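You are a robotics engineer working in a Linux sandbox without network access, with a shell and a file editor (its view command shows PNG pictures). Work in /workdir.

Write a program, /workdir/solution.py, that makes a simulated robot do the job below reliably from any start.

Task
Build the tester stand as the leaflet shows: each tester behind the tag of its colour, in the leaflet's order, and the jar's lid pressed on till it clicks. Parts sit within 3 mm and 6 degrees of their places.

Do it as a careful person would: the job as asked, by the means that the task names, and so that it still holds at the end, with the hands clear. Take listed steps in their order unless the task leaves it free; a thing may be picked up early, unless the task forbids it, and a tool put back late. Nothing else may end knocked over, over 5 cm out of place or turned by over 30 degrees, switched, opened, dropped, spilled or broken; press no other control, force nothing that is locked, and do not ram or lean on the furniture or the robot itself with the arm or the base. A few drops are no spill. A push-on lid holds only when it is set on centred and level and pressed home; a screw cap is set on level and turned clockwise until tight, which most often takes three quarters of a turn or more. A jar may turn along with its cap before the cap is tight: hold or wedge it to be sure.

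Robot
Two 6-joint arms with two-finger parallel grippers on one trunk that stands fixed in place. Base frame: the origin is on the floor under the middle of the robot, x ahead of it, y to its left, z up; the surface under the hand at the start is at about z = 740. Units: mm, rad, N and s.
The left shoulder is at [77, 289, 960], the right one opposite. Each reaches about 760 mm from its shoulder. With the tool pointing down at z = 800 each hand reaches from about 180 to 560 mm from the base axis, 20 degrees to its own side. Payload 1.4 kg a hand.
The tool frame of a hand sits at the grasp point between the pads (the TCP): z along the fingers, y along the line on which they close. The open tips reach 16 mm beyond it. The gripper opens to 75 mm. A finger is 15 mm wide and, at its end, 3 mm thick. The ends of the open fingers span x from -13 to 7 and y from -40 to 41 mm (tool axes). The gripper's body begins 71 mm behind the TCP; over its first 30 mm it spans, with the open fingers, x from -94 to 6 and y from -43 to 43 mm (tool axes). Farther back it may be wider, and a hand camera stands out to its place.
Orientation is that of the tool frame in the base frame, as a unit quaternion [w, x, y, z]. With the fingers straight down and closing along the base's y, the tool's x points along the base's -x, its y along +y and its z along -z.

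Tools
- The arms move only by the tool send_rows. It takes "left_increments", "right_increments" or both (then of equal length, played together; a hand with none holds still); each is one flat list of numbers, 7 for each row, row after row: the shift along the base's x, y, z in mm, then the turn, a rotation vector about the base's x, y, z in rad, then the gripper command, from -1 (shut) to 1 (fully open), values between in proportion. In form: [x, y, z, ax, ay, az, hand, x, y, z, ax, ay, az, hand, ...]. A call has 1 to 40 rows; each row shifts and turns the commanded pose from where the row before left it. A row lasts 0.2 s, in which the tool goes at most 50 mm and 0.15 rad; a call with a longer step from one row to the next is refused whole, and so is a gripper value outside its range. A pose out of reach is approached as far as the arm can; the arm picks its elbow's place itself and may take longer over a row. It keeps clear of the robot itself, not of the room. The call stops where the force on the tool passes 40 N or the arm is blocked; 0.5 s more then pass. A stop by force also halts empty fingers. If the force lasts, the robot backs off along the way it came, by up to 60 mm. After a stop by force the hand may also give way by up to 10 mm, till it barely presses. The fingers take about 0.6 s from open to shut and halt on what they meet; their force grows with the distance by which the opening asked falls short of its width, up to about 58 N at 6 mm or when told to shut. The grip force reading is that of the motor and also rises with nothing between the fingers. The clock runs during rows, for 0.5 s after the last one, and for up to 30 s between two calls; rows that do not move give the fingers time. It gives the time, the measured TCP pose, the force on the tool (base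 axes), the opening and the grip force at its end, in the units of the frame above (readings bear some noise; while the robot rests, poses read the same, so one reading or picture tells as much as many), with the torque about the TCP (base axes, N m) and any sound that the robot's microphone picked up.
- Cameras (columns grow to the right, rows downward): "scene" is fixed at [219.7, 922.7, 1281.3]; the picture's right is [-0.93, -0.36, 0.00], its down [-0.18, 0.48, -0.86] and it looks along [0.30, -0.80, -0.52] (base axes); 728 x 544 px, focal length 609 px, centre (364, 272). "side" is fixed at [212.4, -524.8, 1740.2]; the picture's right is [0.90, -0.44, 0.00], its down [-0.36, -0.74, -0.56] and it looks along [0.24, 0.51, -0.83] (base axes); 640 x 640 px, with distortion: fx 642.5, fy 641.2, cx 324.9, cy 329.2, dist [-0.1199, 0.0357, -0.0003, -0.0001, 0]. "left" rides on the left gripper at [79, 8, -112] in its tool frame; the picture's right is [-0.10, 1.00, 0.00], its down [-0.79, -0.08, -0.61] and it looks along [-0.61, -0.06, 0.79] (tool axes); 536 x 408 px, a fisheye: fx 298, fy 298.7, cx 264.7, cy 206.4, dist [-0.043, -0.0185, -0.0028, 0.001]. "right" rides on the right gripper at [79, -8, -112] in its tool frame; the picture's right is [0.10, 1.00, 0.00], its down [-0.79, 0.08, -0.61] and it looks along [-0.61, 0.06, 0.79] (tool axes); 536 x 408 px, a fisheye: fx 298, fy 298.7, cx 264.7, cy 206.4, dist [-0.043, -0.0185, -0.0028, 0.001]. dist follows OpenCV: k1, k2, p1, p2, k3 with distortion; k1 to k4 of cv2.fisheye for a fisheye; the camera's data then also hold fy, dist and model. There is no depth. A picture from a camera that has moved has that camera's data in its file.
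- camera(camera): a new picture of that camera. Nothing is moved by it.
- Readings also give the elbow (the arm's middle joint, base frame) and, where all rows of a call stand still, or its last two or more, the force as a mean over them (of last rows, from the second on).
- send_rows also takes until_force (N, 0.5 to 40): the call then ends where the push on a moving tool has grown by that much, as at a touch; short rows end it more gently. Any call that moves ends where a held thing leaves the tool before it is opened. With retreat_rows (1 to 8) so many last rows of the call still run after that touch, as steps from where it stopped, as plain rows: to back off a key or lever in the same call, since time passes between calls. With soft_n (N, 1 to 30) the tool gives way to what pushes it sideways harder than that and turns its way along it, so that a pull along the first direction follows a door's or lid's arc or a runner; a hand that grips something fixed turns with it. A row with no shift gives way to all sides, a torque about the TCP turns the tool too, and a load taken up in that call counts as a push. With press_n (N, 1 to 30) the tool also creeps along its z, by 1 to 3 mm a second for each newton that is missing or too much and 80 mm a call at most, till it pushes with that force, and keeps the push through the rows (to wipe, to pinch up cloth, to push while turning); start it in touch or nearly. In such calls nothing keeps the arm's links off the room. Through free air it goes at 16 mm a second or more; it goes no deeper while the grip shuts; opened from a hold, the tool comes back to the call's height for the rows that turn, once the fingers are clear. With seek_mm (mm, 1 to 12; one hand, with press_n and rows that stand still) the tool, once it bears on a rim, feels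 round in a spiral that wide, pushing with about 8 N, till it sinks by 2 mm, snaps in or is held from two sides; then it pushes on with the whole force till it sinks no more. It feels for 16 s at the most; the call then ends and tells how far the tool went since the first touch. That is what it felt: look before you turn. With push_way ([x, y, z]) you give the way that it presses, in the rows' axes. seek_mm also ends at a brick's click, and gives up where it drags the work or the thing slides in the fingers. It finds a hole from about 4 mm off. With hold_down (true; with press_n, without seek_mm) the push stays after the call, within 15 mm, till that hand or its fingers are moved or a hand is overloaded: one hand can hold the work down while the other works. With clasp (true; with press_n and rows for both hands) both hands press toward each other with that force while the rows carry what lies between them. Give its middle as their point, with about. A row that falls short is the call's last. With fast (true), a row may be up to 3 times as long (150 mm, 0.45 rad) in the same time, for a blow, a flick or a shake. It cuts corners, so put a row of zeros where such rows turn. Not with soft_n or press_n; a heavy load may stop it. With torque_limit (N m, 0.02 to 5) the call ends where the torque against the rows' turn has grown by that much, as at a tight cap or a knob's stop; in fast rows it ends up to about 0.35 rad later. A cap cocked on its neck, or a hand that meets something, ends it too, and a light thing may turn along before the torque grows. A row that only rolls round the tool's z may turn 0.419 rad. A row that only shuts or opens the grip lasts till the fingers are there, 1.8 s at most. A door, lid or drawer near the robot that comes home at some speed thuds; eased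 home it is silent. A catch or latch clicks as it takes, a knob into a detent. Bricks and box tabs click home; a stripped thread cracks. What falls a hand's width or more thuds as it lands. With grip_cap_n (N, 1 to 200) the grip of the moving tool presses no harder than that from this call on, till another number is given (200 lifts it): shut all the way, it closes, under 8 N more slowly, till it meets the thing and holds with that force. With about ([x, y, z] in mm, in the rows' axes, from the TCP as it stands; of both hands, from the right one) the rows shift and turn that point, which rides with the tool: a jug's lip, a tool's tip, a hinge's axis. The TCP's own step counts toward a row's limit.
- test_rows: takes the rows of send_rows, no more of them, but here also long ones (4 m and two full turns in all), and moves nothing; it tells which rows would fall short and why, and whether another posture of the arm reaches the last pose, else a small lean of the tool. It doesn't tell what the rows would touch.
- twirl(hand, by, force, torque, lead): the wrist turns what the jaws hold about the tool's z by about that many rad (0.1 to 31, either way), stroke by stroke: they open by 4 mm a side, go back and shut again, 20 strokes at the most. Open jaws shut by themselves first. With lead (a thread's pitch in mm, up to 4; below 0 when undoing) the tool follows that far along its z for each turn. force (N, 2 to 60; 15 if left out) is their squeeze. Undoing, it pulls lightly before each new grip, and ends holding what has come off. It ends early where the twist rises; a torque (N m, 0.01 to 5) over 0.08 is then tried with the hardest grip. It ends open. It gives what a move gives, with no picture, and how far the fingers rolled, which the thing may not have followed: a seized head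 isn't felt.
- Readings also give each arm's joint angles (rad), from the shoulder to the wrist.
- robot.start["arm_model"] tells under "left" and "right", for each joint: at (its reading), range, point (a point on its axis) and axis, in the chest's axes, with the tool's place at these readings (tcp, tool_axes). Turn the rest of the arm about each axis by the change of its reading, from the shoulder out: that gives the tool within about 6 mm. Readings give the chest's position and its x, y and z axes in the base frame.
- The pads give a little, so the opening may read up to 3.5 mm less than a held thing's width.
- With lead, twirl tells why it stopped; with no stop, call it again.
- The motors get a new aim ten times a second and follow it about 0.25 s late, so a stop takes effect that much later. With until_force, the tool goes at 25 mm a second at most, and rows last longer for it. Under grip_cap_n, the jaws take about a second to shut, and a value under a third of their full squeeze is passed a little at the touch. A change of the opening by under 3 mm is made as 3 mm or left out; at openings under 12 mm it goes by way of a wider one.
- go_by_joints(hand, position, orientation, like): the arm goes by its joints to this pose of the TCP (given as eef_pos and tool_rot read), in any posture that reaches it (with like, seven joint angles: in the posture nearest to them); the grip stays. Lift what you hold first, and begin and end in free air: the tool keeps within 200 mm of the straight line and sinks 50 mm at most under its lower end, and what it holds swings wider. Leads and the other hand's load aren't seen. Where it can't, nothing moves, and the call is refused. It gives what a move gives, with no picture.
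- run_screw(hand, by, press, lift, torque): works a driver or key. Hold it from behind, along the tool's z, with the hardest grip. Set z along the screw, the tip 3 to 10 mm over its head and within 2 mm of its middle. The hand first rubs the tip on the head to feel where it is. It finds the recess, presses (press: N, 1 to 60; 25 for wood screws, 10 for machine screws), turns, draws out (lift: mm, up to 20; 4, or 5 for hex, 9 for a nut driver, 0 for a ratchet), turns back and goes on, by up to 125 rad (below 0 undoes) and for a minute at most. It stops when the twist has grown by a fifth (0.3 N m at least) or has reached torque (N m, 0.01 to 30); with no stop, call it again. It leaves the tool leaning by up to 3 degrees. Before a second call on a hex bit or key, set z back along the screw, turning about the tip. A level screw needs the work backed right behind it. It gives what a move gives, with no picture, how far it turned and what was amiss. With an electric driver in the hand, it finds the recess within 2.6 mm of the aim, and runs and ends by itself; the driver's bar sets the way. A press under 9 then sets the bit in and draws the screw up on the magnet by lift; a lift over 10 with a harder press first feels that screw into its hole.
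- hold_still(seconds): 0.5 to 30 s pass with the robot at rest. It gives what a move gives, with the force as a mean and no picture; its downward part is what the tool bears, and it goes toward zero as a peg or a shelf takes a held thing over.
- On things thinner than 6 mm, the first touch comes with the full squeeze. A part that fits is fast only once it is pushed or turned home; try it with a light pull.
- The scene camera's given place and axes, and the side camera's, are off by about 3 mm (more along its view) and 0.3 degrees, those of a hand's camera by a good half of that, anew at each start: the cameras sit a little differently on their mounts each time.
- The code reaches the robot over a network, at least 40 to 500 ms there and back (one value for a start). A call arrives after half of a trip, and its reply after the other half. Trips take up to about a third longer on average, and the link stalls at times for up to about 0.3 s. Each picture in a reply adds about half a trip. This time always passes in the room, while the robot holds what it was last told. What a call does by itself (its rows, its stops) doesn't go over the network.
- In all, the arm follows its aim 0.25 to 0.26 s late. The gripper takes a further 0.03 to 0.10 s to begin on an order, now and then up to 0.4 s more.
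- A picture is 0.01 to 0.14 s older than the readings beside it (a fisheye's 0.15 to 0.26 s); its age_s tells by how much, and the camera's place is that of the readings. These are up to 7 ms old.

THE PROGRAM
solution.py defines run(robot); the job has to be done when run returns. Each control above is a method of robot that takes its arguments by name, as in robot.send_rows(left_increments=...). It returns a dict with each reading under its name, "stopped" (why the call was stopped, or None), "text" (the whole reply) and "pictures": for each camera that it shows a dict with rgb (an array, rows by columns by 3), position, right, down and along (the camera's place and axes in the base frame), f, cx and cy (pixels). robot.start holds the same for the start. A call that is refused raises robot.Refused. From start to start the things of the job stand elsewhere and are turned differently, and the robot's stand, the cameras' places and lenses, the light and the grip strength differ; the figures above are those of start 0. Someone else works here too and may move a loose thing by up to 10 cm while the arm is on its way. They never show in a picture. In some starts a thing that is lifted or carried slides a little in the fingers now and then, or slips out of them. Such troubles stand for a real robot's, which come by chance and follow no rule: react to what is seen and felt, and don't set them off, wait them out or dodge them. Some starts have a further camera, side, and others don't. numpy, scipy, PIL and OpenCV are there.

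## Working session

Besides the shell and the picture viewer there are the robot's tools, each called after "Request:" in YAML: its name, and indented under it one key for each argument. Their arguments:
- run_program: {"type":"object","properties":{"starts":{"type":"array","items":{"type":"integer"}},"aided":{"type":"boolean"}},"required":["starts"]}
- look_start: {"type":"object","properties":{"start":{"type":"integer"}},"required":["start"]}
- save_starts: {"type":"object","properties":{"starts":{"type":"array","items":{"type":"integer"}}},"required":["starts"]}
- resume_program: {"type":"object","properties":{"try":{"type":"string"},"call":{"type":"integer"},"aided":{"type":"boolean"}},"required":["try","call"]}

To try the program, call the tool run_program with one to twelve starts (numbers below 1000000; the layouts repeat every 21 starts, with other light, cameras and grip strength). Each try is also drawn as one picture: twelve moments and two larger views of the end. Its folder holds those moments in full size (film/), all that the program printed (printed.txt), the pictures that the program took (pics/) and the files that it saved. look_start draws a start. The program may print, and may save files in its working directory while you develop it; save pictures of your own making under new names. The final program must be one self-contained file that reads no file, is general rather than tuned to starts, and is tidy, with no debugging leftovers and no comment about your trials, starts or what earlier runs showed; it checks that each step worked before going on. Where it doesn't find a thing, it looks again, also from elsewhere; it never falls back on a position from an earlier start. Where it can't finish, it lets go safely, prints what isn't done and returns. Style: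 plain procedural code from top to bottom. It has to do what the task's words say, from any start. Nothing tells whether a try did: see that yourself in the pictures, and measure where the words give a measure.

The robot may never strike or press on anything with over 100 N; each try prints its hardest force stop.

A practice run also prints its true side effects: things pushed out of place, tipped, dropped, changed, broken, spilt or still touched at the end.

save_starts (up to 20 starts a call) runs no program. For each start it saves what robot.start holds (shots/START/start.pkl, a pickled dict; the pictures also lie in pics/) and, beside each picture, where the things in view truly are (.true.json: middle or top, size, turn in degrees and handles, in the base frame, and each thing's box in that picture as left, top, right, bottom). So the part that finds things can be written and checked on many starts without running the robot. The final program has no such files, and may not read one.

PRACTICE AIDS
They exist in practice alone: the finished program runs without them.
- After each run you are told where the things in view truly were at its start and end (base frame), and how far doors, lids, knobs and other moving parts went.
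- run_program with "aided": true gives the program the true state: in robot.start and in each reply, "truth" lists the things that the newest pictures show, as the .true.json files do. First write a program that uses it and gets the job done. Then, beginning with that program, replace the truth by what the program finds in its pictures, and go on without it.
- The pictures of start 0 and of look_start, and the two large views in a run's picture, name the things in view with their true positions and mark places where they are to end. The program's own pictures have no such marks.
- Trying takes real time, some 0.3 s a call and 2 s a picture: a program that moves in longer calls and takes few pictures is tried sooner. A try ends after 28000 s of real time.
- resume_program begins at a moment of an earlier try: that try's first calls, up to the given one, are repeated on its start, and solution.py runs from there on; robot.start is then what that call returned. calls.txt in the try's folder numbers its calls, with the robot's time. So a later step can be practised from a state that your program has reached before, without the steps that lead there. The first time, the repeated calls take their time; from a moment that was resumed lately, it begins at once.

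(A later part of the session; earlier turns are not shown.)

Request:
run_program:
  starts: [76,77,78,79,80,81,82,83,84,85,86,87]

```text
start 76: the program ran to its end; ended at 1524 s after 741 calls; force stops 0; side effects: none; picture: runs/051_start76/film.png
truly, at the start (base frame, mm): pink stone plinth middle [481.0, 27.0, 750.0], turned 179.0 degrees; stepped side middle [633.0, 417.0, 825.0], turned 0.0 degrees; stepped side middle [676.0, 417.0, 825.0], turned 0.0 degrees; wooden step middle [291.0, 267.0, 748.0], turned 105.0 degrees; wooden step middle [526.0, 363.0, 754.0], turned -90.0 degrees; name board middle [588.0, 362.0, 778.0], turned -90.0 degrees; red scent tag middle [475.0, -214.0, 763.0], turned -92.0 degrees; red tester middle [586.0, -289.0, 784.0], turned -92.0 degrees; orange scent tag middle [469.0, -354.0, 763.0], turned -92.0 degrees; orange tester middle [648.0, -221.0, 784.0], turned -92.0 degrees; yellow scent tag middle [435.0, -213.0, 763.0], turned -92.0 degrees; yellow tester middle [646.0, -291.0, 784.0], turned -92.0 degrees; green scent tag middle [472.0, -284.0, 763.0], turned -92.0 degrees; green tester middle [583.0, -359.0, 784.0], turned -92.0 degrees; blue scent tag middle [429.0, -353.0, 763.0], turned -92.0 degrees; blue tester middle [643.0, -361.0, 784.0], turned -92.0 degrees
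truly, at the end (base frame, mm): pink stone plinth middle [406.0, 39.0, 750.0], turned -50.0 degrees; stepped side middle [488.0, -16.0, 825.0], turned -50.0 degrees; stepped side middle [366.0, 130.0, 825.0], turned -50.0 degrees; wooden step middle [439.0, 67.0, 832.0], turned -50.0 degrees; wooden step middle [400.0, 34.0, 798.0], turned -50.0 degrees; name board middle [465.0, 90.0, 905.0], turned -50.0 degrees; red scent tag middle [389.0, 101.0, 846.0], turned -50.0 degrees; red tester middle [407.0, 115.0, 864.0], turned -56.0 degrees; orange scent tag middle [427.0, 56.0, 846.0], turned -50.0 degrees; orange tester middle [445.0, 71.0, 864.0], turned -55.0 degrees; yellow scent tag middle [464.0, 12.0, 846.0], turned -50.0 degrees; yellow tester middle [482.0, 27.0, 864.0], turned -56.0 degrees; green scent tag middle [351.0, 69.0, 812.0], turned -50.0 degrees; green tester middle [369.0, 84.0, 830.0], turned -35.0 degrees; blue scent tag middle [388.0, 24.0, 812.0], turned -50.0 degrees; blue tester middle [406.0, 39.0, 830.0], turned -41.0 degrees
Trying again, as the fingers missed the plinth.
Trying again, as the fingers missed the tester blue.
Trying again, as the fingers missed the tester blue.
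The tester stand is built.

start 77: the program ran to its end; ended at 1586 s after 840 calls; force stops 0; side effects: none; picture: runs/051_start77/film.png
truly, at the start (base frame, mm): pink stone plinth middle [557.0, 97.0, 750.0], turned -170.0 degrees; stepped side middle [610.0, 440.0, 825.0], turned 0.0 degrees; stepped side middle [653.0, 440.0, 825.0], turned 0.0 degrees; wooden step middle [309.0, 270.0, 748.0], turned 87.0 degrees; wooden step middle [503.0, 385.0, 754.0], turned -90.0 degrees; name board middle [565.0, 385.0, 778.0], turned -90.0 degrees; red scent tag middle [469.0, -157.0, 763.0], turned -92.0 degrees; red tester middle [581.0, -230.0, 784.0], turned -92.0 degrees; orange scent tag middle [464.0, -296.0, 763.0], turned -92.0 degrees; orange tester middle [643.0, -162.0, 784.0], turned -92.0 degrees; yellow scent tag middle [429.0, -155.0, 763.0], turned -92.0 degrees; yellow tester middle [640.0, -232.0, 784.0], turned -92.0 degrees; green scent tag middle [467.0, -226.0, 763.0], turned -92.0 degrees; green tester middle [578.0, -300.0, 784.0], turned -92.0 degrees; blue scent tag middle [424.0, -295.0, 763.0], turned -92.0 degrees; blue tester middle [638.0, -302.0, 784.0], turned -92.0 degrees
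truly, at the end (base frame, mm): pink stone plinth middle [423.0, 68.0, 750.0], turned -40.0 degrees; stepped side middle [513.0, 28.0, 825.0], turned -40.0 degrees; stepped side middle [368.0, 151.0, 825.0], turned -40.0 degrees; wooden step middle [417.0, 63.0, 798.0], turned -40.0 degrees; wooden step middle [450.0, 102.0, 832.0], turned -40.0 degrees; name board middle [473.0, 128.0, 905.0], turned -40.0 degrees; red scent tag middle [396.0, 127.0, 846.0], turned -40.0 degrees; red tester middle [410.0, 144.0, 864.0], turned -48.0 degrees; orange scent tag middle [440.0, 89.0, 846.0], turned -40.0 degrees; orange tester middle [455.0, 107.0, 864.0], turned -59.0 degrees; yellow scent tag middle [484.0, 52.0, 846.0], turned -40.0 degrees; yellow tester middle [499.0, 69.0, 864.0], turned -46.0 degrees; green scent tag middle [363.0, 88.0, 812.0], turned -40.0 degrees; green tester middle [378.0, 106.0, 830.0], turned -39.0 degrees; blue scent tag middle [407.0, 50.0, 812.0], turned -40.0 degrees; blue tester middle [422.0, 68.0, 830.0], turned -46.0 degrees
The tester stand is built.

start 78: the program ran to its end; ended at 1075 s after 639 calls; force stops 0; side effects: none; picture: runs/051_start78/film.png
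truly, at the start (base frame, mm): pink stone plinth middle [497.0, 123.0, 750.0], turned -92.0 degrees; stepped side middle [623.0, 492.0, 825.0], turned 1.0 degrees; stepped side middle [666.0, 493.0, 825.0], turned 1.0 degrees; wooden step middle [442.0, 433.0, 754.0], turned -89.0 degrees; wooden step middle [518.0, 435.0, 754.0], turned -89.0 degrees; name board middle [580.0, 436.0, 778.0], turned -89.0 degrees; red scent tag middle [481.0, -107.0, 763.0], turned -93.0 degrees; red tester middle [591.0, -183.0, 784.0], turned -93.0 degrees; orange scent tag middle [473.0, -247.0, 763.0], turned -93.0 degrees; orange tester middle [655.0, -116.0, 784.0], turned -93.0 degrees; yellow scent tag middle [441.0, -105.0, 763.0], turned -93.0 degrees; yellow tester middle [651.0, -186.0, 784.0], turned -93.0 degrees; green scent tag middle [477.0, -177.0, 763.0], turned -93.0 degrees; green tester middle [587.0, -253.0, 784.0], turned -93.0 degrees; blue scent tag middle [433.0, -245.0, 763.0], turned -93.0 degrees; blue tester middle [647.0, -256.0, 784.0], turned -93.0 degrees
truly, at the end (base frame, mm): pink stone plinth middle [393.0, 129.0, 750.0], turned -54.0 degrees; stepped side middle [471.0, 68.0, 825.0], turned -54.0 degrees; stepped side middle [360.0, 222.0, 825.0], turned -54.0 degrees; wooden step middle [428.0, 154.0, 832.0], turned -54.0 degrees; wooden step middle [387.0, 124.0, 798.0], turned -54.0 degrees; name board middle [456.0, 175.0, 905.0], turned -54.0 degrees; red scent tag middle [381.0, 192.0, 846.0], turned -54.0 degrees; red tester middle [401.0, 206.0, 864.0], turned -62.0 degrees; orange scent tag middle [415.0, 145.0, 846.0], turned -54.0 degrees; orange tester middle [435.0, 158.0, 864.0], turned -63.0 degrees; yellow scent tag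 middle [449.0, 98.0, 846.0], turned -54.0 degrees; yellow tester middle [469.0, 111.0, 864.0], turned -70.0 degrees; green scent tag middle [340.0, 162.0, 812.0], turned -54.0 degrees; green tester middle [359.0, 176.0, 830.0], turned -41.0 degrees; blue scent tag middle [374.0, 115.0, 812.0], turned -54.0 degrees; blue tester middle [393.0, 129.0, 830.0], turned -46.0 degrees
The tester stand is built.

start 79: the program ran to its end; ended at 1349 s after 747 calls; force stops 0; side effects: none; picture: runs/051_start79/film.png
truly, at the start (base frame, mm): pink stone plinth middle [496.0, 30.0, 750.0], turned 154.0 degrees; stepped side middle [607.0, 430.0, 825.0], turned 3.0 degrees; stepped side middle [650.0, 432.0, 825.0], turned 3.0 degrees; wooden step middle [312.0, 345.0, 748.0], turned -85.0 degrees; wooden step middle [502.0, 370.0, 754.0], turned -87.0 degrees; name board middle [564.0, 373.0, 778.0], turned -87.0 degrees; red scent tag middle [473.0, -222.0, 763.0], turned -88.0 degrees; red tester middle [589.0, -287.0, 784.0], turned -88.0 degrees; orange scent tag middle [478.0, -362.0, 763.0], turned -88.0 degrees; orange tester middle [647.0, -215.0, 784.0], turned -88.0 degrees; yellow scent tag middle [433.0, -224.0, 763.0], turned -88.0 degrees; yellow tester middle [649.0, -285.0, 784.0], turned -88.0 degrees; green scent tag middle [475.0, -292.0, 763.0], turned -88.0 degrees; green tester middle [592.0, -357.0, 784.0], turned -88.0 degrees; blue scent tag middle [438.0, -363.0, 763.0], turned -88.0 degrees; blue tester middle [652.0, -355.0, 784.0], turned -88.0 degrees
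truly, at the end (base frame, mm): pink stone plinth middle [396.0, 40.0, 750.0], turned -47.0 degrees; stepped side middle [481.0, -11.0, 825.0], turned -47.0 degrees; stepped side middle [352.0, 129.0, 825.0], turned -47.0 degrees; wooden step middle [428.0, 69.0, 832.0], turned -47.0 degrees; wooden step middle [390.0, 35.0, 798.0], turned -47.0 degrees; name board middle [453.0, 94.0, 905.0], turned -47.0 degrees; red scent tag middle [377.0, 102.0, 846.0], turned -47.0 degrees; red tester middle [394.0, 117.0, 864.0], turned -36.0 degrees; orange scent tag middle [416.0, 58.0, 846.0], turned -47.0 degrees; orange tester middle [433.0, 75.0, 864.0], turned -51.0 degrees; yellow scent tag middle [455.0, 16.0, 846.0], turned -47.0 degrees; yellow tester middle [473.0, 32.0, 864.0], turned -50.0 degrees; green scent tag middle [339.0, 68.0, 812.0], turned -48.0 degrees; green tester middle [356.0, 83.0, 830.0], turned -30.0 degrees; blue scent tag middle [378.0, 25.0, 812.0], turned -47.0 degrees; blue tester middle [395.0, 41.0, 830.0], turned -37.0 degrees
The tester stand is built.

start 80: the program ran to its end; ended at 1331 s after 682 calls; force stops 0; side effects: none; picture: runs/051_start80/film.png
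truly, at the start (base frame, mm): pink stone plinth middle [512.0, 90.0, 750.0], turned -39.0 degrees; stepped side middle [616.0, 443.0, 825.0], turned -2.0 degrees; stepped side middle [659.0, 441.0, 825.0], turned -2.0 degrees; wooden step middle [431.0, 395.0, 754.0], turned -92.0 degrees; wooden step middle [507.0, 392.0, 754.0], turned -92.0 degrees; name board middle [569.0, 390.0, 778.0], turned -92.0 degrees; red scent tag middle [465.0, -155.0, 763.0], turned -90.0 degrees; red tester middle [579.0, -225.0, 784.0], turned -90.0 degrees; orange scent tag middle [465.0, -295.0, 763.0], turned -90.0 degrees; orange tester middle [639.0, -155.0, 784.0], turned -90.0 degrees; yellow scent tag middle [425.0, -155.0, 763.0], turned -90.0 degrees; yellow tester middle [639.0, -225.0, 784.0], turned -90.0 degrees; green scent tag middle [465.0, -225.0, 763.0], turned -90.0 degrees; green tester middle [579.0, -295.0, 784.0], turned -90.0 degrees; blue scent tag middle [425.0, -295.0, 763.0], turned -90.0 degrees; blue tester middle [639.0, -295.0, 784.0], turned -90.0 degrees
truly, at the end (base frame, mm): pink stone plinth middle [409.0, 91.0, 750.0], turned -43.0 degrees; stepped side middle [497.0, 46.0, 825.0], turned -43.0 degrees; stepped side middle [358.0, 176.0, 825.0], turned -43.0 degrees; wooden step middle [438.0, 122.0, 832.0], turned -43.0 degrees; wooden step middle [403.0, 86.0, 798.0], turned -43.0 degrees; name board middle [462.0, 147.0, 905.0], turned -43.0 degrees; red scent tag middle [385.0, 150.0, 846.0], turned -43.0 degrees; red tester middle [401.0, 167.0, 864.0], turned -45.0 degrees; orange scent tag middle [428.0, 110.0, 846.0], turned -43.0 degrees; orange tester middle [444.0, 127.0, 864.0], turned -56.0 degrees; yellow scent tag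 middle [470.0, 71.0, 846.0], turned -43.0 degrees; yellow tester middle [486.0, 88.0, 864.0], turned -55.0 degrees; green scent tag middle [350.0, 113.0, 812.0], turned -43.0 degrees; green tester middle [365.0, 130.0, 830.0], turned -36.0 degrees; blue scent tag middle [392.0, 74.0, 812.0], turned -43.0 degrees; blue tester middle [408.0, 91.0, 830.0], turned -42.0 degrees
Trying again, as the fingers missed the tester orange.
The tester stand is built.

start 81: the program ran to its end; ended at 1220 s after 681 calls; force stops 0; side effects: none; picture: runs/051_start81/film.png
truly, at the start (base frame, mm): pink stone plinth middle [490.0, 180.0, 750.0], turned -161.0 degrees; stepped side middle [632.0, 526.0, 825.0], turned 0.0 degrees; stepped side middle [675.0, 526.0, 825.0], turned 0.0 degrees; wooden step middle [448.0, 472.0, 754.0], turned -90.0 degrees; wooden step middle [524.0, 472.0, 754.0], turned -90.0 degrees; name board middle [586.0, 471.0, 778.0], turned -90.0 degrees; red scent tag middle [465.0, -115.0, 763.0], turned -85.0 degrees; red tester middle [585.0, -175.0, 784.0], turned -85.0 degrees; orange scent tag middle [477.0, -254.0, 763.0], turned -85.0 degrees; orange tester middle [639.0, -100.0, 784.0], turned -85.0 degrees; yellow scent tag middle [425.0, -118.0, 763.0], turned -85.0 degrees; yellow tester middle [644.0, -170.0, 784.0], turned -85.0 degrees; green scent tag middle [471.0, -184.0, 763.0], turned -85.0 degrees; green tester middle [590.0, -245.0, 784.0], turned -85.0 degrees; blue scent tag middle [437.0, -257.0, 763.0], turned -85.0 degrees; blue tester middle [650.0, -240.0, 784.0], turned -85.0 degrees
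truly, at the end (base frame, mm): pink stone plinth middle [386.0, 138.0, 750.0], turned -47.0 degrees; stepped side middle [470.0, 87.0, 825.0], turned -47.0 degrees; stepped side middle [341.0, 227.0, 825.0], turned -47.0 degrees; wooden step middle [417.0, 167.0, 832.0], turned -47.0 degrees; wooden step middle [380.0, 132.0, 798.0], turned -47.0 degrees; name board middle [442.0, 191.0, 905.0], turned -47.0 degrees; red scent tag middle [366.0, 199.0, 846.0], turned -47.0 degrees; red tester middle [383.0, 215.0, 864.0], turned -40.0 degrees; orange scent tag middle [406.0, 157.0, 846.0], turned -47.0 degrees; orange tester middle [423.0, 172.0, 864.0], turned -51.0 degrees; yellow scent tag middle [445.0, 114.0, 846.0], turned -47.0 degrees; yellow tester middle [462.0, 130.0, 864.0], turned -52.0 degrees; green scent tag middle [329.0, 164.0, 812.0], turned -47.0 degrees; green tester middle [346.0, 180.0, 830.0], turned -32.0 degrees; blue scent tag middle [368.0, 122.0, 812.0], turned -47.0 degrees; blue tester middle [385.0, 138.0, 830.0], turned -38.0 degrees
The tester stand is built.

start 82: the program ran to its end; ended at 1450 s after 676 calls; force stops 0; side effects: none; picture: runs/051_start82/film.png
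truly, at the start (base frame, mm): pink stone plinth middle [526.0, 166.0, 750.0], turned -176.0 degrees; stepped side middle [586.0, 496.0, 825.0], turned 3.0 degrees; stepped side middle [629.0, 497.0, 825.0], turned 3.0 degrees; wooden step middle [406.0, 433.0, 754.0], turned -87.0 degrees; wooden step middle [482.0, 436.0, 754.0], turned -87.0 degrees; name board middle [544.0, 439.0, 778.0], turned -87.0 degrees; red scent tag middle [470.0, -115.0, 763.0], turned -87.0 degrees; red tester middle [588.0, -179.0, 784.0], turned -87.0 degrees; orange scent tag middle [478.0, -255.0, 763.0], turned -87.0 degrees; orange tester middle [644.0, -106.0, 784.0], turned -87.0 degrees; yellow scent tag middle [430.0, -117.0, 763.0], turned -87.0 degrees; yellow tester middle [648.0, -176.0, 784.0], turned -87.0 degrees; green scent tag middle [474.0, -185.0, 763.0], turned -87.0 degrees; green tester middle [592.0, -249.0, 784.0], turned -87.0 degrees; blue scent tag middle [438.0, -257.0, 763.0], turned -87.0 degrees; blue tester middle [652.0, -246.0, 784.0], turned -87.0 degrees
truly, at the end (base frame, mm): pink stone plinth middle [402.0, 126.0, 750.0], turned -51.0 degrees; stepped side middle [483.0, 70.0, 825.0], turned -51.0 degrees; stepped side middle [363.0, 218.0, 825.0], turned -51.0 degrees; wooden step middle [396.0, 121.0, 798.0], turned -51.0 degrees; wooden step middle [434.0, 153.0, 832.0], turned -51.0 degrees; name board middle [462.0, 176.0, 905.0], turned -51.0 degrees; red scent tag middle [385.0, 188.0, 846.0], turned -51.0 degrees; red tester middle [403.0, 202.0, 864.0], turned -44.0 degrees; orange scent tag middle [422.0, 143.0, 846.0], turned -51.0 degrees; orange tester middle [440.0, 157.0, 864.0], turned -66.0 degrees; yellow scent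 tag middle [458.0, 98.0, 846.0], turned -51.0 degrees; yellow tester middle [477.0, 113.0, 864.0], turned -54.0 degrees; green scent tag middle [347.0, 156.0, 812.0], turned -51.0 degrees; green tester middle [364.0, 170.0, 830.0], turned -36.0 degrees; blue scent tag middle [383.0, 111.0, 812.0], turned -51.0 degrees; blue tester middle [402.0, 126.0, 830.0], turned -41.0 degrees
Trying again, as the fingers missed the plinth.
Trying again, as the fingers missed the plinth.
The tester stand is built.

start 83: the program ran to its end; ended at 1097 s after 652 calls; force stops 0; side effects: none; picture: runs/051_start83/film.png
truly, at the start (base frame, mm): pink stone plinth middle [494.0, 23.0, 750.0], turned -21.0 degrees; stepped side middle [621.0, 392.0, 825.0], turned -2.0 degrees; stepped side middle [664.0, 391.0, 825.0], turned -2.0 degrees; wooden step middle [312.0, 368.0, 748.0], turned 110.0 degrees; wooden step middle [512.0, 340.0, 754.0], turned -92.0 degrees; name board middle [574.0, 338.0, 778.0], turned -92.0 degrees; red scent tag middle [481.0, -228.0, 763.0], turned -95.0 degrees; red tester middle [588.0, -308.0, 784.0], turned -95.0 degrees; orange scent tag middle [468.0, -367.0, 763.0], turned -95.0 degrees; orange tester middle [654.0, -244.0, 784.0], turned -95.0 degrees; yellow scent tag middle [441.0, -224.0, 763.0], turned -95.0 degrees; yellow tester middle [647.0, -313.0, 784.0], turned -95.0 degrees; green scent tag middle [474.0, -297.0, 763.0], turned -95.0 degrees; green tester middle [581.0, -378.0, 784.0], turned -95.0 degrees; blue scent tag middle [428.0, -363.0, 763.0], turned -95.0 degrees; blue tester middle [641.0, -383.0, 784.0], turned -95.0 degrees
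truly, at the end (base frame, mm): pink stone plinth middle [414.0, 30.0, 750.0], turned -41.0 degrees; stepped side middle [504.0, -11.0, 825.0], turned -41.0 degrees; stepped side middle [360.0, 113.0, 825.0], turned -41.0 degrees; wooden step middle [442.0, 63.0, 832.0], turned -41.0 degrees; wooden step middle [408.0, 25.0, 798.0], turned -41.0 degrees; name board middle [465.0, 89.0, 905.0], turned -41.0 degrees; red scent tag middle [387.0, 89.0, 846.0], turned -41.0 degrees; red tester middle [403.0, 106.0, 864.0], turned -45.0 degrees; orange scent tag middle [431.0, 51.0, 846.0], turned -41.0 degrees; orange tester middle [447.0, 69.0, 864.0], turned -57.0 degrees; yellow scent tag middle [475.0, 13.0, 846.0], turned -41.0 degrees; yellow tester middle [490.0, 31.0, 864.0], turned -45.0 degrees; green scent tag middle [354.0, 50.0, 812.0], turned -41.0 degrees; green tester middle [369.0, 68.0, 830.0], turned -37.0 degrees; blue scent tag middle [398.0, 12.0, 812.0], turned -41.0 degrees; blue tester middle [413.0, 30.0, 830.0], turned -44.0 degrees
The tester stand is built.

start 84: the program ran to its end; ended at 1773 s after 640 calls; force stops 0; side effects: none; picture: runs/051_start84/film.png
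truly, at the start (base frame, mm): pink stone plinth middle [520.0, 94.0, 750.0], turned 31.0 degrees; stepped side middle [619.0, 451.0, 825.0], turned 4.0 degrees; stepped side middle [662.0, 454.0, 825.0], turned 4.0 degrees; wooden step middle [320.0, 409.0, 748.0], turned -101.0 degrees; wooden step middle [516.0, 389.0, 754.0], turned -86.0 degrees; name board middle [578.0, 393.0, 778.0], turned -86.0 degrees; red scent tag middle [475.0, -191.0, 763.0], turned -95.0 degrees; red tester middle [583.0, -270.0, 784.0], turned -95.0 degrees; orange scent tag middle [463.0, -331.0, 763.0], turned -95.0 degrees; orange tester middle [649.0, -206.0, 784.0], turned -95.0 degrees; yellow scent tag middle [435.0, -188.0, 763.0], turned -95.0 degrees; yellow tester middle [643.0, -275.0, 784.0], turned -95.0 degrees; green scent tag middle [469.0, -261.0, 763.0], turned -95.0 degrees; green tester middle [577.0, -340.0, 784.0], turned -95.0 degrees; blue scent tag middle [424.0, -327.0, 763.0], turned -95.0 degrees; blue tester middle [637.0, -345.0, 784.0], turned -95.0 degrees
truly, at the end (base frame, mm): pink stone plinth middle [403.0, 63.0, 750.0], turned -39.0 degrees; stepped side middle [494.0, 25.0, 825.0], turned -39.0 degrees; stepped side middle [346.0, 144.0, 825.0], turned -39.0 degrees; wooden step middle [398.0, 56.0, 798.0], turned -39.0 degrees; wooden step middle [430.0, 96.0, 832.0], turned -39.0 degrees; name board middle [451.0, 124.0, 905.0], turned -39.0 degrees; red scent tag middle [375.0, 120.0, 846.0], turned -39.0 degrees; red tester middle [389.0, 138.0, 864.0], turned -45.0 degrees; orange scent tag middle [420.0, 84.0, 846.0], turned -39.0 degrees; orange tester middle [435.0, 102.0, 864.0], turned -56.0 degrees; yellow scent tag middle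 [465.0, 48.0, 846.0], turned -39.0 degrees; yellow tester middle [480.0, 66.0, 864.0], turned -44.0 degrees; green scent tag middle [343.0, 80.0, 812.0], turned -39.0 degrees; green tester middle [357.0, 98.0, 830.0], turned -33.0 degrees; blue scent tag middle [389.0, 44.0, 812.0], turned -38.0 degrees; blue tester middle [685.0, -350.0, 760.0], turned -104.0 degrees
Trying again, as the step 2 slipped out of the fingers.
Trying again, as the fingers missed the tester blue.
Trying again, as the tester blue is not where it was.
Stopped, as the tester blue cannot be found. Not done: tester blue, tester purple, cup, jar, lid, last check.

start 85: the program ran to its end; ended at 1095 s after 656 calls; force stops 0; side effects: none; picture: runs/051_start85/film.png
truly, at the start (base frame, mm): pink stone plinth middle [500.0, 124.0, 750.0], turned -5.0 degrees; stepped side middle [622.0, 446.0, 825.0], turned 2.0 degrees; stepped side middle [665.0, 447.0, 825.0], turned 2.0 degrees; wooden step middle [440.0, 386.0, 754.0], turned -88.0 degrees; wooden step middle [516.0, 388.0, 754.0], turned -88.0 degrees; name board middle [578.0, 390.0, 778.0], turned -88.0 degrees; red scent tag middle [473.0, -114.0, 763.0], turned -90.0 degrees; red tester middle [586.0, -185.0, 784.0], turned -90.0 degrees; orange scent tag middle [472.0, -254.0, 763.0], turned -90.0 degrees; orange tester middle [647.0, -115.0, 784.0], turned -90.0 degrees; yellow scent tag middle [433.0, -114.0, 763.0], turned -90.0 degrees; yellow tester middle [646.0, -185.0, 784.0], turned -90.0 degrees; green scent tag middle [472.0, -184.0, 763.0], turned -90.0 degrees; green tester middle [586.0, -255.0, 784.0], turned -90.0 degrees; blue scent tag middle [432.0, -254.0, 763.0], turned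 -90.0 degrees; blue tester middle [646.0, -255.0, 784.0], turned -90.0 degrees
truly, at the end (base frame, mm): pink stone plinth middle [407.0, 119.0, 750.0], turned -34.0 degrees; stepped side middle [501.0, 89.0, 825.0], turned -34.0 degrees; stepped side middle [343.0, 195.0, 825.0], turned -34.0 degrees; wooden step middle [402.0, 113.0, 798.0], turned -34.0 degrees; wooden step middle [430.0, 155.0, 832.0], turned -34.0 degrees; name board middle [449.0, 184.0, 905.0], turned -34.0 degrees; red scent tag middle [373.0, 175.0, 846.0], turned -34.0 degrees; red tester middle [386.0, 193.0, 864.0], turned -46.0 degrees; orange scent tag middle [421.0, 142.0, 846.0], turned -34.0 degrees; orange tester middle [434.0, 162.0, 864.0], turned -57.0 degrees; yellow scent tag middle [469.0, 110.0, 846.0], turned -34.0 degrees; yellow tester middle [483.0, 129.0, 864.0], turned -56.0 degrees; green scent tag middle [345.0, 132.0, 812.0], turned -34.0 degrees; green tester middle [357.0, 151.0, 830.0], turned -39.0 degrees; blue scent tag middle [392.0, 100.0, 812.0], turned -34.0 degrees; blue tester middle [406.0, 120.0, 830.0], turned -45.0 degrees
The tester stand is built.

start 86: the program ran to its end; ended at 1501 s after 757 calls; force stops 0; side effects: none; picture: runs/051_start86/film.png
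truly, at the start (base frame, mm): pink stone plinth middle [520.0, 186.0, 750.0], turned 179.0 degrees; stepped side middle [601.0, 568.0, 825.0], turned 7.0 degrees; stepped side middle [643.0, 573.0, 825.0], turned 7.0 degrees; wooden step middle [426.0, 491.0, 754.0], turned -83.0 degrees; wooden step middle [501.0, 500.0, 754.0], turned -83.0 degrees; name board middle [563.0, 508.0, 778.0], turned -83.0 degrees; red scent tag middle [480.0, -58.0, 763.0], turned -92.0 degrees; red tester middle [592.0, -131.0, 784.0], turned -92.0 degrees; orange scent tag middle [476.0, -198.0, 763.0], turned -92.0 degrees; orange tester middle [654.0, -63.0, 784.0], turned -92.0 degrees; yellow scent tag middle [440.0, -56.0, 763.0], turned -92.0 degrees; yellow tester middle [652.0, -133.0, 784.0], turned -92.0 degrees; green scent tag middle [478.0, -128.0, 763.0], turned -92.0 degrees; green tester middle [590.0, -201.0, 784.0], turned -92.0 degrees; blue scent tag middle [436.0, -196.0, 763.0], turned -92.0 degrees; blue tester middle [650.0, -202.0, 784.0], turned -92.0 degrees
truly, at the end (base frame, mm): pink stone plinth middle [385.0, 165.0, 750.0], turned -55.0 degrees; stepped side middle [462.0, 103.0, 825.0], turned -55.0 degrees; stepped side middle [354.0, 259.0, 825.0], turned -55.0 degrees; wooden step middle [421.0, 189.0, 832.0], turned -55.0 degrees; wooden step middle [379.0, 161.0, 798.0], turned -55.0 degrees; name board middle [449.0, 210.0, 905.0], turned -55.0 degrees; red scent tag middle [375.0, 228.0, 846.0], turned -55.0 degrees; red tester middle [393.0, 241.0, 864.0], turned -51.0 degrees; orange scent tag middle [408.0, 180.0, 846.0], turned -55.0 degrees; orange tester middle [427.0, 194.0, 864.0], turned -71.0 degrees; yellow scent tag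 middle [440.0, 132.0, 846.0], turned -55.0 degrees; yellow tester middle [460.0, 146.0, 864.0], turned -71.0 degrees; green scent tag middle [333.0, 199.0, 812.0], turned -55.0 degrees; green tester middle [352.0, 213.0, 830.0], turned -42.0 degrees; blue scent tag middle [366.0, 151.0, 812.0], turned -55.0 degrees; blue tester middle [385.0, 165.0, 830.0], turned -46.0 degrees
Trying again, as the cup has shifted.
The tester stand is built.

start 87: the program ran to its end; ended at 1214 s after 674 calls; force stops 0; side effects: none; picture: runs/051_start87/film.png
truly, at the start (base frame, mm): pink stone plinth middle [522.0, 127.0, 750.0], turned 37.0 degrees; stepped side middle [578.0, 501.0, 825.0], turned -3.0 degrees; stepped side middle [621.0, 498.0, 825.0], turned -3.0 degrees; wooden step middle [392.0, 457.0, 754.0], turned -93.0 degrees; wooden step middle [468.0, 452.0, 754.0], turned -93.0 degrees; name board middle [530.0, 449.0, 778.0], turned -93.0 degrees; red scent tag middle [471.0, -109.0, 763.0], turned -89.0 degrees; red tester middle [587.0, -177.0, 784.0], turned -89.0 degrees; orange scent tag middle [474.0, -249.0, 763.0], turned -89.0 degrees; orange tester middle [645.0, -106.0, 784.0], turned -89.0 degrees; yellow scent tag middle [431.0, -110.0, 763.0], turned -89.0 degrees; yellow tester middle [647.0, -176.0, 784.0], turned -89.0 degrees; green scent tag middle [473.0, -179.0, 763.0], turned -89.0 degrees; green tester middle [588.0, -247.0, 784.0], turned -89.0 degrees; blue scent tag middle [434.0, -250.0, 763.0], turned -89.0 degrees; blue tester middle [648.0, -246.0, 784.0], turned -89.0 degrees
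truly, at the end (base frame, mm): pink stone plinth middle [393.0, 125.0, 750.0], turned -37.0 degrees; stepped side middle [486.0, 90.0, 825.0], turned -37.0 degrees; stepped side middle [334.0, 204.0, 825.0], turned -37.0 degrees; wooden step middle [419.0, 160.0, 832.0], turned -37.0 degrees; wooden step middle [388.0, 120.0, 798.0], turned -37.0 degrees; name board middle [440.0, 188.0, 905.0], turned -37.0 degrees; red scent tag middle [363.0, 182.0, 846.0], turned -37.0 degrees; red tester middle [377.0, 201.0, 864.0], turned -43.0 degrees; orange scent tag middle [409.0, 147.0, 846.0], turned -37.0 degrees; orange tester middle [423.0, 166.0, 864.0], turned -54.0 degrees; yellow scent tag middle [456.0, 112.0, 846.0], turned -37.0 degrees; yellow tester middle [470.0, 131.0, 864.0], turned -55.0 degrees; green scent tag middle [332.0, 141.0, 812.0], turned -37.0 degrees; green tester middle [346.0, 160.0, 830.0], turned -37.0 degrees; blue scent tag middle [379.0, 107.0, 812.0], turned -37.0 degrees; blue tester middle [392.0, 126.0, 830.0], turned -43.0 degrees
The tester stand is built.
```

```bash
cd /workdir && for s in 84 76 80; do echo "== $s"; grep -n -B9 -A3 "TROUBLE the fingers missed the tester" runs/051_start$s/log.txt | cut -c1-170; done; echo; sed -n '/missed the tester blue/,$p' runs/051_start84/log.txt | cut -c1-170 | head -50
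```

```text
== 84
548-[549 1529s] DONE tester green [ 0.1   0.08  0.02  0.67 -0.07 -1.8 ] lean 0.0 None
549-[549 1529s] == checkpoint tester green call 549
550-[549 1531s] ease 10.0
551-[549 1531s] PICK right tester blue [ 0.01 -3.   71.  ] 30.0 18 0.0
552-[552 1536s] look right {'right tray': 0.86, 'tester blue': 0.9} 0.3s
553-[555 1539s] look right {'right tray': 0.8, 'tester blue': 0.95} 0.3s
554-[558 1540s] over tester blue 1.8
555-[560 1542s] look right {'right tray': 0.91, 'tester blue': 0.92} 0.3s
556-[562 1544s] shut [ 5.83  2.56  2.78 -0.23  0.52 -0.32] 0.0
557:[564 1546s] TROUBLE the fingers missed the tester blue
558-[564 1547s] ease 10.0
559-[564 1547s] PICK right tester blue [ 0.01 -3.   69.33] 40.0 18 0.0
560-[566 1550s] look right {'right tray': 0.93, 'tester blue': 0.17} 0.5s
== 76
505-[566 1380s] DONE tester green [  0.23   0.04  -0.01  -0.43   0.35 -15.59] lean 0.2 None
506-[566 1380s] == checkpoint tester green call 566
507-[566 1382s] ease 10.0
508-[566 1382s] PICK right tester blue [-0.2  -2.99 71.  ] 30.0 18 0.0
509-[568 1386s] look right {'right tray': 0.89, 'tester blue': 0.94} 0.3s
510-[572 1389s] look right {'right tray': 0.85, 'tester blue': 0.93} 0.3s
511-[573 1390s] over tester blue 0.0
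512-[575 1393s] look right {'right tray': 0.94, 'tester blue': 0.93} 0.4s
513-[578 1395s] shut [ 3.12 -0.76  2.54 -0.16  0.1  -0.04] 23.9
514:[580 1397s] TROUBLE the fingers missed the tester blue
515-[580 1399s] ease 10.0
516-[580 1399s] PICK right tester blue [-0.24 -2.99 69.33] 40.0 18 0.0
517-[582 1402s] look right {'right tray': 0.93, 'tester blue': 0.89} 0.3s
518-[584 1404s] look right {'right tray': 0.91, 'tester blue': 0.83} 0.3s
519-[587 1406s] over tester blue -0.3
520-[589 1408s] look right {'right tray': 0.85, 'tester blue': 0.85} 0.3s
521-[591 1410s] shut [ 2.9   0.63  2.    0.04  0.58 -0.08] 23.7
522:[593 1412s] TROUBLE the fingers missed the tester blue
523-[593 1415s] ease 10.0
524-[593 1415s] PICK right tester blue [-0.24 -2.99 66.  ] 60.0 18 0.0
525-[595 1419s] look right {'right tray': 0.85, 'tester blue': 0.91} 0.3s
== 80
379-[425 1042s] DONE tester red [-0.09  0.07  0.01 -0.31 -0.27  0.68] lean 0.2 None
380-[425 1042s] == checkpoint tester red call 425
381-[425 1044s] ease 9.4
382-[425 1044s] PICK right tester orange [ 0.75 -2.91 69.33] 40.0 18 0.0
383-[427 1048s] look right {'right tray': 0.81, 'left tray': 0.88, 'tester orange': 0.97} 0.3s
384-[430 1051s] look right {'right tray': 0.8, 'tester orange': 0.91} 0.3s
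385-[433 1053s] over tester orange 1.3
386-[435 1055s] look right {'right tray': 0.79, 'tester orange': 0.92} 0.3s
387-[438 1057s] shut [3.7  0.97 2.07 0.   0.01 0.1 ] 23.8
388:[440 1059s] TROUBLE the fingers missed the tester orange
389-[440 1060s] ease 10.0
390-[440 1060s] PICK right tester orange [ 0.75 -2.91 67.67] 50.0 18 0.0
391-[442 1063s] look right {'right tray': 0.81, 'tester orange': 0.97} 0.3s

[564 1546s] TROUBLE the fingers missed the tester blue
[564 1547s] ease 10.0
[564 1547s] PICK right tester blue [ 0.01 -3.   69.33] 40.0 18 0.0
[566 1550s] look right {'right tray': 0.93, 'tester blue': 0.17} 0.5s
[566 1550s] TROUBLE the tester blue is not where it was
[566 1550s] watch right 0.12 [ 516.05 -329.07  944.21    6.18  149.89   -1.66] 2
[569 1553s] look right {'right tray': 0.9} 0.3s
[569 1564s]    guess tester blue [ 630. -351.  778.] 15.0 -94.0 0.47 46 46
[569 1564s]    guess tester blue [ 659. -345.  765.] 120.0 140.0 0.77 29 29
[569 1564s]    guess tester blue [ 660. -340.  759.] 110.0 -94.0 0.67 36 36
[569 1565s] watch right 0.73 [ 595.28 -380.12  904.42  -46.29  143.7    12.4 ] 2
[571 1570s] look right {'right tray': 0.76, 'plinth': 0.86, 'left tray': 0.81} 0.6s
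[571 1570s]    guess tester blue [ 659. -345.  765.] 120.0 140.0 0.2 56 56
[571 1571s]    guess tester blue [ 660. -340.  760.] 110.0 -94.0 0.44 42 42
[571 1571s] watch right 0.74 [ 597.98 -303.17  899.12   31.05  147.19   -8.32] 2
[573 1575s] look right {'right tray': 0.87} 0.3s
[573 1575s]    guess tester blue [ 659. -345.  765.] 120.0 140.0 -1.0 25 25
[573 1575s]    guess tester blue [ 660. -340.  759.] 110.0 -94.0 0.15 40 40
[574 1577s] look scene {'left tray': 0.96, 'plinth': 0.89, 'right tray': 0.93} 0.7s
[574 1581s]    guess tester blue [ 636. -348.  784.] 0.0 -95.0 -1.0 6 27
[575 1584s] look side {'plinth': 0.6, 'right tray': 0.78, 'left tray': 0.95} 0.8s
[575 1590s]    guess tester blue [ 631. -348.  782.] 9.0 -96.0 0.58 34 34
[575 1590s]    guess tester blue [ 687. -356.  765.] 127.0 -179.0 0.76 22 22
[575 1590s]    guess tester blue [ 677. -362.  763.] 65.0 -155.0 0.48 38 38
[575 1590s]    guess tester blue [ 682. -351.  759.] 107.0 158.0 0.75 39 39
[575 1590s]    guess tester blue [ 665. -356.  782.] 73.0 -16.0 0.41 52 52
[575 1590s]    guess tester blue [ 677. -359.  772.] 89.0 16.0 0.48 47 47
[575 1590s]    guess tester blue [ 683. -355.  767.] 123.0 170.0 0.79 25 25
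[575 1591s]    guess tester blue [ 672. -363.  772.] 106.0 -170.0 0.71 35 35
[575 1591s]    guess tester blue [ 673. -356.  779.] 71.0 -32.0 0.6 45 45
[575 1591s]    guess tester blue [ 678. -357.  753.] 91.0 173.0 0.63 38 44
[575 1591s] watch right 0.72 [ 609.57 -361.67  898.54  -20.03  148.84    5.37] 2
[577 1596s] look right {'right tray': 0.81} 0.3s
[577 1596s]    guess tester blue [ 683. -351.  758.] 105.0 157.0 0.59 52 52
[577 1596s]    guess tester blue [ 683. -355.  768.] 122.0 171.0 0.4 31 31
[577 1596s]    guess tester blue [ 687. -356.  765.] 127.0 -179.0 0.21 23 23
[577 1596s]    guess tester blue [ 673. -361.  767.] 106.0 -171.0 0.49 47 47
[577 1596s] watch right 0.63 [ 576.66 -295.79  956.32   32.64  146.89   -8.75] 2
[579 1599s] look right {'right tray': 0.86} 0.2s
[579 1599s]    guess tester blue [ 682. -351.  760.] 108.0 158.0 0.54 32 32
[579 1599s]    guess tester blue [ 683. -355.  767.] 123.0 170.0 -1.0 19 19
[579 1599s]    guess tester blue [ 687. -356.  765.] 127.0 -179.0 -1.0 19 19
[579 1599s]    guess tester blue [ 678. -358.  761.] 105.0 -170.0 0.55 40 40
[579 1600s] watch right 0.68 [ 487.9  -428.53  969.36  -40.18  160.41    5.29] 2
[581 1603s] look right {'right tray': 0.85, 'plinth': 0.82, 'left tray': 0.93} 0.6s
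[581 1613s]    guess tester blue [ 632. -351.  780.] 6.0 -95.0 0.45 42 42
[581 1613s]    guess tester blue [ 672. -355.  770.] 108.0 172.0 0.56 35 35
[581 1613s]    guess tester blue [ 663. -350.  763.] 79.0 108.0 0.45 43 43
[581 1614s]    guess tester blue [ 682. -358.  760.] 110.0 180.0 -1.0 28 28
[581 1614s]    guess tester blue [ 677. -363.  760.] 104.0 160.0 0.68 35 36
```

View /workdir/runs/051_start84/film.png

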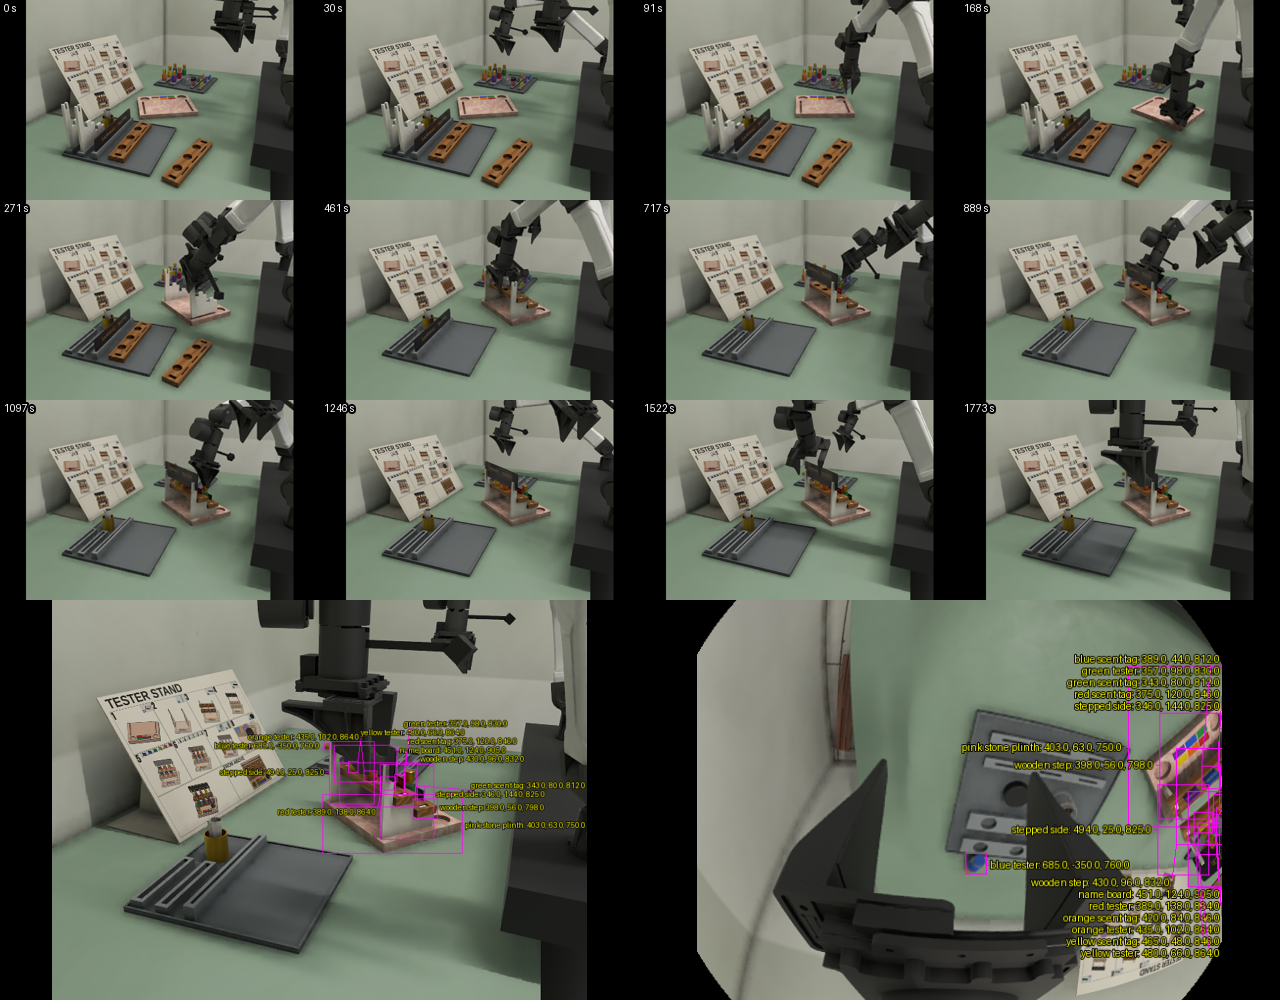

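```bash
cd /workdir && cat tr.sh; cat src/dev.py | sed -n 1,113p; S=300 python tools/vl.py 051_start84 555 560 566:tester_blue:200 569:tester_blue:200 571:tester_blue:200
```

```text
#!/bin/sh
# tr.sh RUN : troubles of a batch
grep -HE "TROUBLE|!!|RELAY|CRASH${2:+|$2}" runs/$1_*/log.txt | sed -E 's/runs.[0-9]+_start//; s/.log.txt:\[([0-9]+) [0-9]+s\]/ \1/; s/TROUBLE//; s/  +/ /g; s/([0-9]\.[0-9])[0-9]+/\1/g' | cut -c1-120 | awk '{k=$1" "$3$4$5$6$7; if(k!=p)print; p=k}'


# ---------------------------------------------------------------- dev only
import pickle,time,os,json
np.set_printoptions(precision=2,suppress=True,linewidth=200)
DEV=dict(calls=0,pics=0,t0=time.time())
class Link:
    def __init__(s,robot): s.r=robot;s.start=robot.start;s.Refused=robot.Refused
    def __getattr__(s,k):
        def f(**kw):
            DEV['calls']+=1;r=getattr(s.r,k)(**kw)
            if 'truth' in r:DEV['truth']=r['truth']
            if k!='camera' and (r.get('stopped') or 'short' in r['text']):log('!!',r['stopped'],[l for l in r['text'].split('\n') if 'short' in l])
            if k!='camera':[log('KEY',x,r[x]) for x in r if not any(w in x for w in('left','right','chest')) and x not in('t','stopped','text','pictures','truth','stops so far')]
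            if k=='camera' and 'heard' in r:log('SOUND',r['heard'])
            return r
        return f
def log(*a):
    with open('log.txt','a') as f:print('[%d %ds]'%(DEV['calls'],time.time()-DEV['t0']),*a,file=f)
def overlay(pic,names=None,k=1.5):
    it=scenery();s=edge_samples(pic,names or things(),it);d,q=find_edges(pic,s,2)
    im=cv2.resize(pic['rgb'][...,::-1],None,fx=k,fy=k,interpolation=cv2.INTER_CUBIC);im=np.clip(im*1.2,0,255).astype(np.uint8)
    for u,dd,qq in zip(s['pixel'],d,q):
        cv2.circle(im,tuple(np.round(((u+.5)*k-.5)*16).astype(int)),10,(0,255,0) if qq>0 and abs(dd)<1 else (0,0,255),-1,cv2.LINE_AA,4)
    return np.ascontiguousarray(im[::-1,::-1]) if pic.get('model')=='fisheye' else im
def state():
    return dict(nodes={n:{k:v for k,v in d.items() if k!='shape'} for n,d in NODES.items()},cov=BELIEF['cov'],arm=ARM,robot={k:v for k,v in ROBOT.items() if k not in('link','reply')},calls=DEV['calls'])
def load_state(st):
    NODES.clear();ARM.clear()
    for n,d in st['nodes'].items():NODES[n]=dict({'socket':d['parent'] is not None and n.split()[0] not in('step','cup','jar','lid'),**d},shape=SHAPES.get(n if n in SHAPES else n.split()[0]))
    BELIEF['cov']=st['cov'];[put('mount '+h,None,st['arm'][h]['chest'],spread(.1,.1,.1,.01,.01,.01)) for h in HANDS if 'mount '+h not in NODES];ARM.update(st['arm']);[a.setdefault('bracket',a.get('mount')) for a in ARM.values()];ROBOT.update(st['robot']);DEV['calls']=st['calls']
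def checkpoint(tag):
    pickle.dump(state(),open('ck_%s.pkl'%tag.replace(' ','_'),'wb'));log('== checkpoint',tag,'call',DEV['calls'])
_look=look
def look(camera,*wanted,**kw):
    before=pickle.dumps(state());t=time.process_time();pic=_look(camera,*wanted,**kw)
    pickle.dump(dict(before=pickle.loads(before),after=state(),pic={k:v for k,v in pic.items() if isinstance(k,str)},wanted=wanted,truth=DEV.get('truth')),open('look_%04d.pkl'%DEV['calls'],'wb'))
    log('look',camera,{str(k):round(float(v),2) for k,v in pic['share'].items()},'%.1fs'%(time.process_time()-t))
    return pic
def six(T): return np.r_[T[:3,3],np.degrees(rotvec(T[:3,:3]))]
def from_truth(tr):
    P=lambda t:shift(*t['centre'][:2],t['foot_top_z'][0])@turn(z=t['yaw'])
    g=lambda n:[P(t) for t in tr if n in t['name']]
    declare_things()
    for n,T in (('plinth',g('plinth')[0]),('left tray',g('name board')[0]@shift(z=-8)),('right tray',g('red tester')[0]@shift(z=-8))):
        put(n,None,T,on_surface(1,1));NODES[n]['lost']=False
    for n,T in zip(('step 1','step 2'),sorted(g('wooden'),key=lambda T:T[0,3])):
        par='left tray' if T[2,3]>743 else None;put(n,par,inv(where(par))@T,on_surface(1,1));NODES[n]['lost']=False
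def true_error(name):
    tr=DEV.get('truth') or [];P=lambda t:shift(*t['centre'][:2],t['foot_top_z'][0])@turn(z=t['yaw'])
    pl=[P(t) for t in tr if 'plinth' in t['name']]
    if not pl:return None
    c=[(norm(np.array(t['centre'])[:2]-where(name)[:2,3])+abs(t['foot_top_z'][0]-where(name)[2,3]),k) for k,t in enumerate(tr) if all(w in t['name'] or w.isdigit() for w in name.split())]
    if not c:return None
    t=tr[min(c)[1]];return six(inv(pl[0]@inv(where('plinth'))@ideal_seat(name))@P(t))[[0,1,2,5]],t['tilt']
_send=send
def send(hand,commands,grips=None,**kw):
    a=ARM[hand];q0=a['read'].copy();r=_send(hand,commands,grips,**kw)
    with open('sends.pkl','ab') as f:pickle.dump(dict(call=DEV['calls'],hand=hand,q0=q0,cmd=np.array(commands),q1=a['read'].copy(),held=held(hand),by=sys._getframe(2).f_code.co_name,force=ROBOT['reply'][hand+'_contact_force']),f)
    return r
import sys
def resume(robot,path):
    ROBOT['link']=Link(robot);load_state(pickle.load(open('/workdir/runs/'+path,'rb')));ROBOT['reply']=robot.start
def report():
    tr=DEV['start truth'] or [];P=lambda t:shift(*t['centre'][:2],t['foot_top_z'][0])@turn(z=t['yaw'])
    o=[]
    for n,key,T in (('plinth','plinth',np.eye(4)),('left tray','name board',shift(z=8)),('right tray','red tester',shift(z=8)),('step 1','wooden',np.eye(4)),('step 2','wooden',np.eye(4))):
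        c=[apart(where(n)@T,P(t)) for t in tr if key in t['name']]
        o.append(n[:2]+(' %d/%d'%min(c) if c and not NODES[n]['lost'] else ' --'))
    for n in ('cup','jar','lid'):o.append('%s %s %s'%(n,(NODES[n]['parent'] or 'T')[0],'--' if NODES[n]['lost'] else NODES[n]['T'][:2,3].round().astype(int).tolist()))
    log('FOUND',' | '.join(o))
_build,_survey,_bring,_run=build,survey,bring_plinth,run
def build(hand,name):_build(hand,name);checkpoint(name)
def survey():_survey();report();checkpoint('found')
def bring_plinth():_bring();checkpoint('dragged')
def run(robot):
    DEV['start truth']=robot.start.get('truth')
    try:_run(Link(robot));log('END')
    except Exception:
        import traceback;log('CRASH',traceback.format_exc());print('crash')
def go_on(robot,path,first):
    resume(robot,path);names=list(BASES)
    try:
        for name,hand,_,_ in build_order()[names.index(first):]:build(hand,name)
        inspect();print('built')
    except Trouble as e:log('GAVE UP',e);print('gave up',e)
    withdraw()
DROP={}
_aim=aim
def aim(hand,name):
    if DROP.get(name):
        k=DROP[name].pop(0);path=route(hand,tool_for(name,entry_pose(name,ENTRY[kind_of(name)][3]+18)))[1][:k]
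        drive(hand,path);hang(name,None);NODES[name]['lost']=True;g=ARM[hand]['grip']=min(1,(ARM[hand]['hold']+14)/37.5-1)
        send(hand,[ARM[hand]['aim']]*3,[g,g,g]);checkpoint(name+' dropped');raise Trouble('DROPPED '+name)
    return _aim(hand,name)
def true_pose(name):
    c=[t for t in DEV.get('truth') or [] if all(w in t['name'] or w.isdigit() for w in name.split())];m=apply(where(name),middle_of(name))
    if not c:return None
    t=min(c,key=lambda t:norm(t['centre']-m));return (m-t['centre']).round(1),t['tilt'],t['yaw']
_find=find
def find(name):
    s=NODES[name]['seen'];_find(name)
    if s:log('REFOUND',name,not NODES[name]['lost'],apply(where(name),middle_of(name)).round(),np.degrees(np.arccos(where(name)[2,2])).round(),yaw_of(where(name)).round(),true_pose(name));checkpoint(name+' refound')
def trial(robot,path,drops,names=None):
    resume(robot,path);DROP.update(drops)
    for name,hand,_,_ in build_order():
        if name in (names or drops):
            try:build(hand,name);print('built',name)
            except Trouble as e:
                log('GAVE UP',e);print('gave up',name,e);NODES[name]['seen']=False
                if held('left') or held('right') or name in FRAME:break
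            except Exception:
                import traceback;log('CRASH',traceback.format_exc());print('crash');break
```

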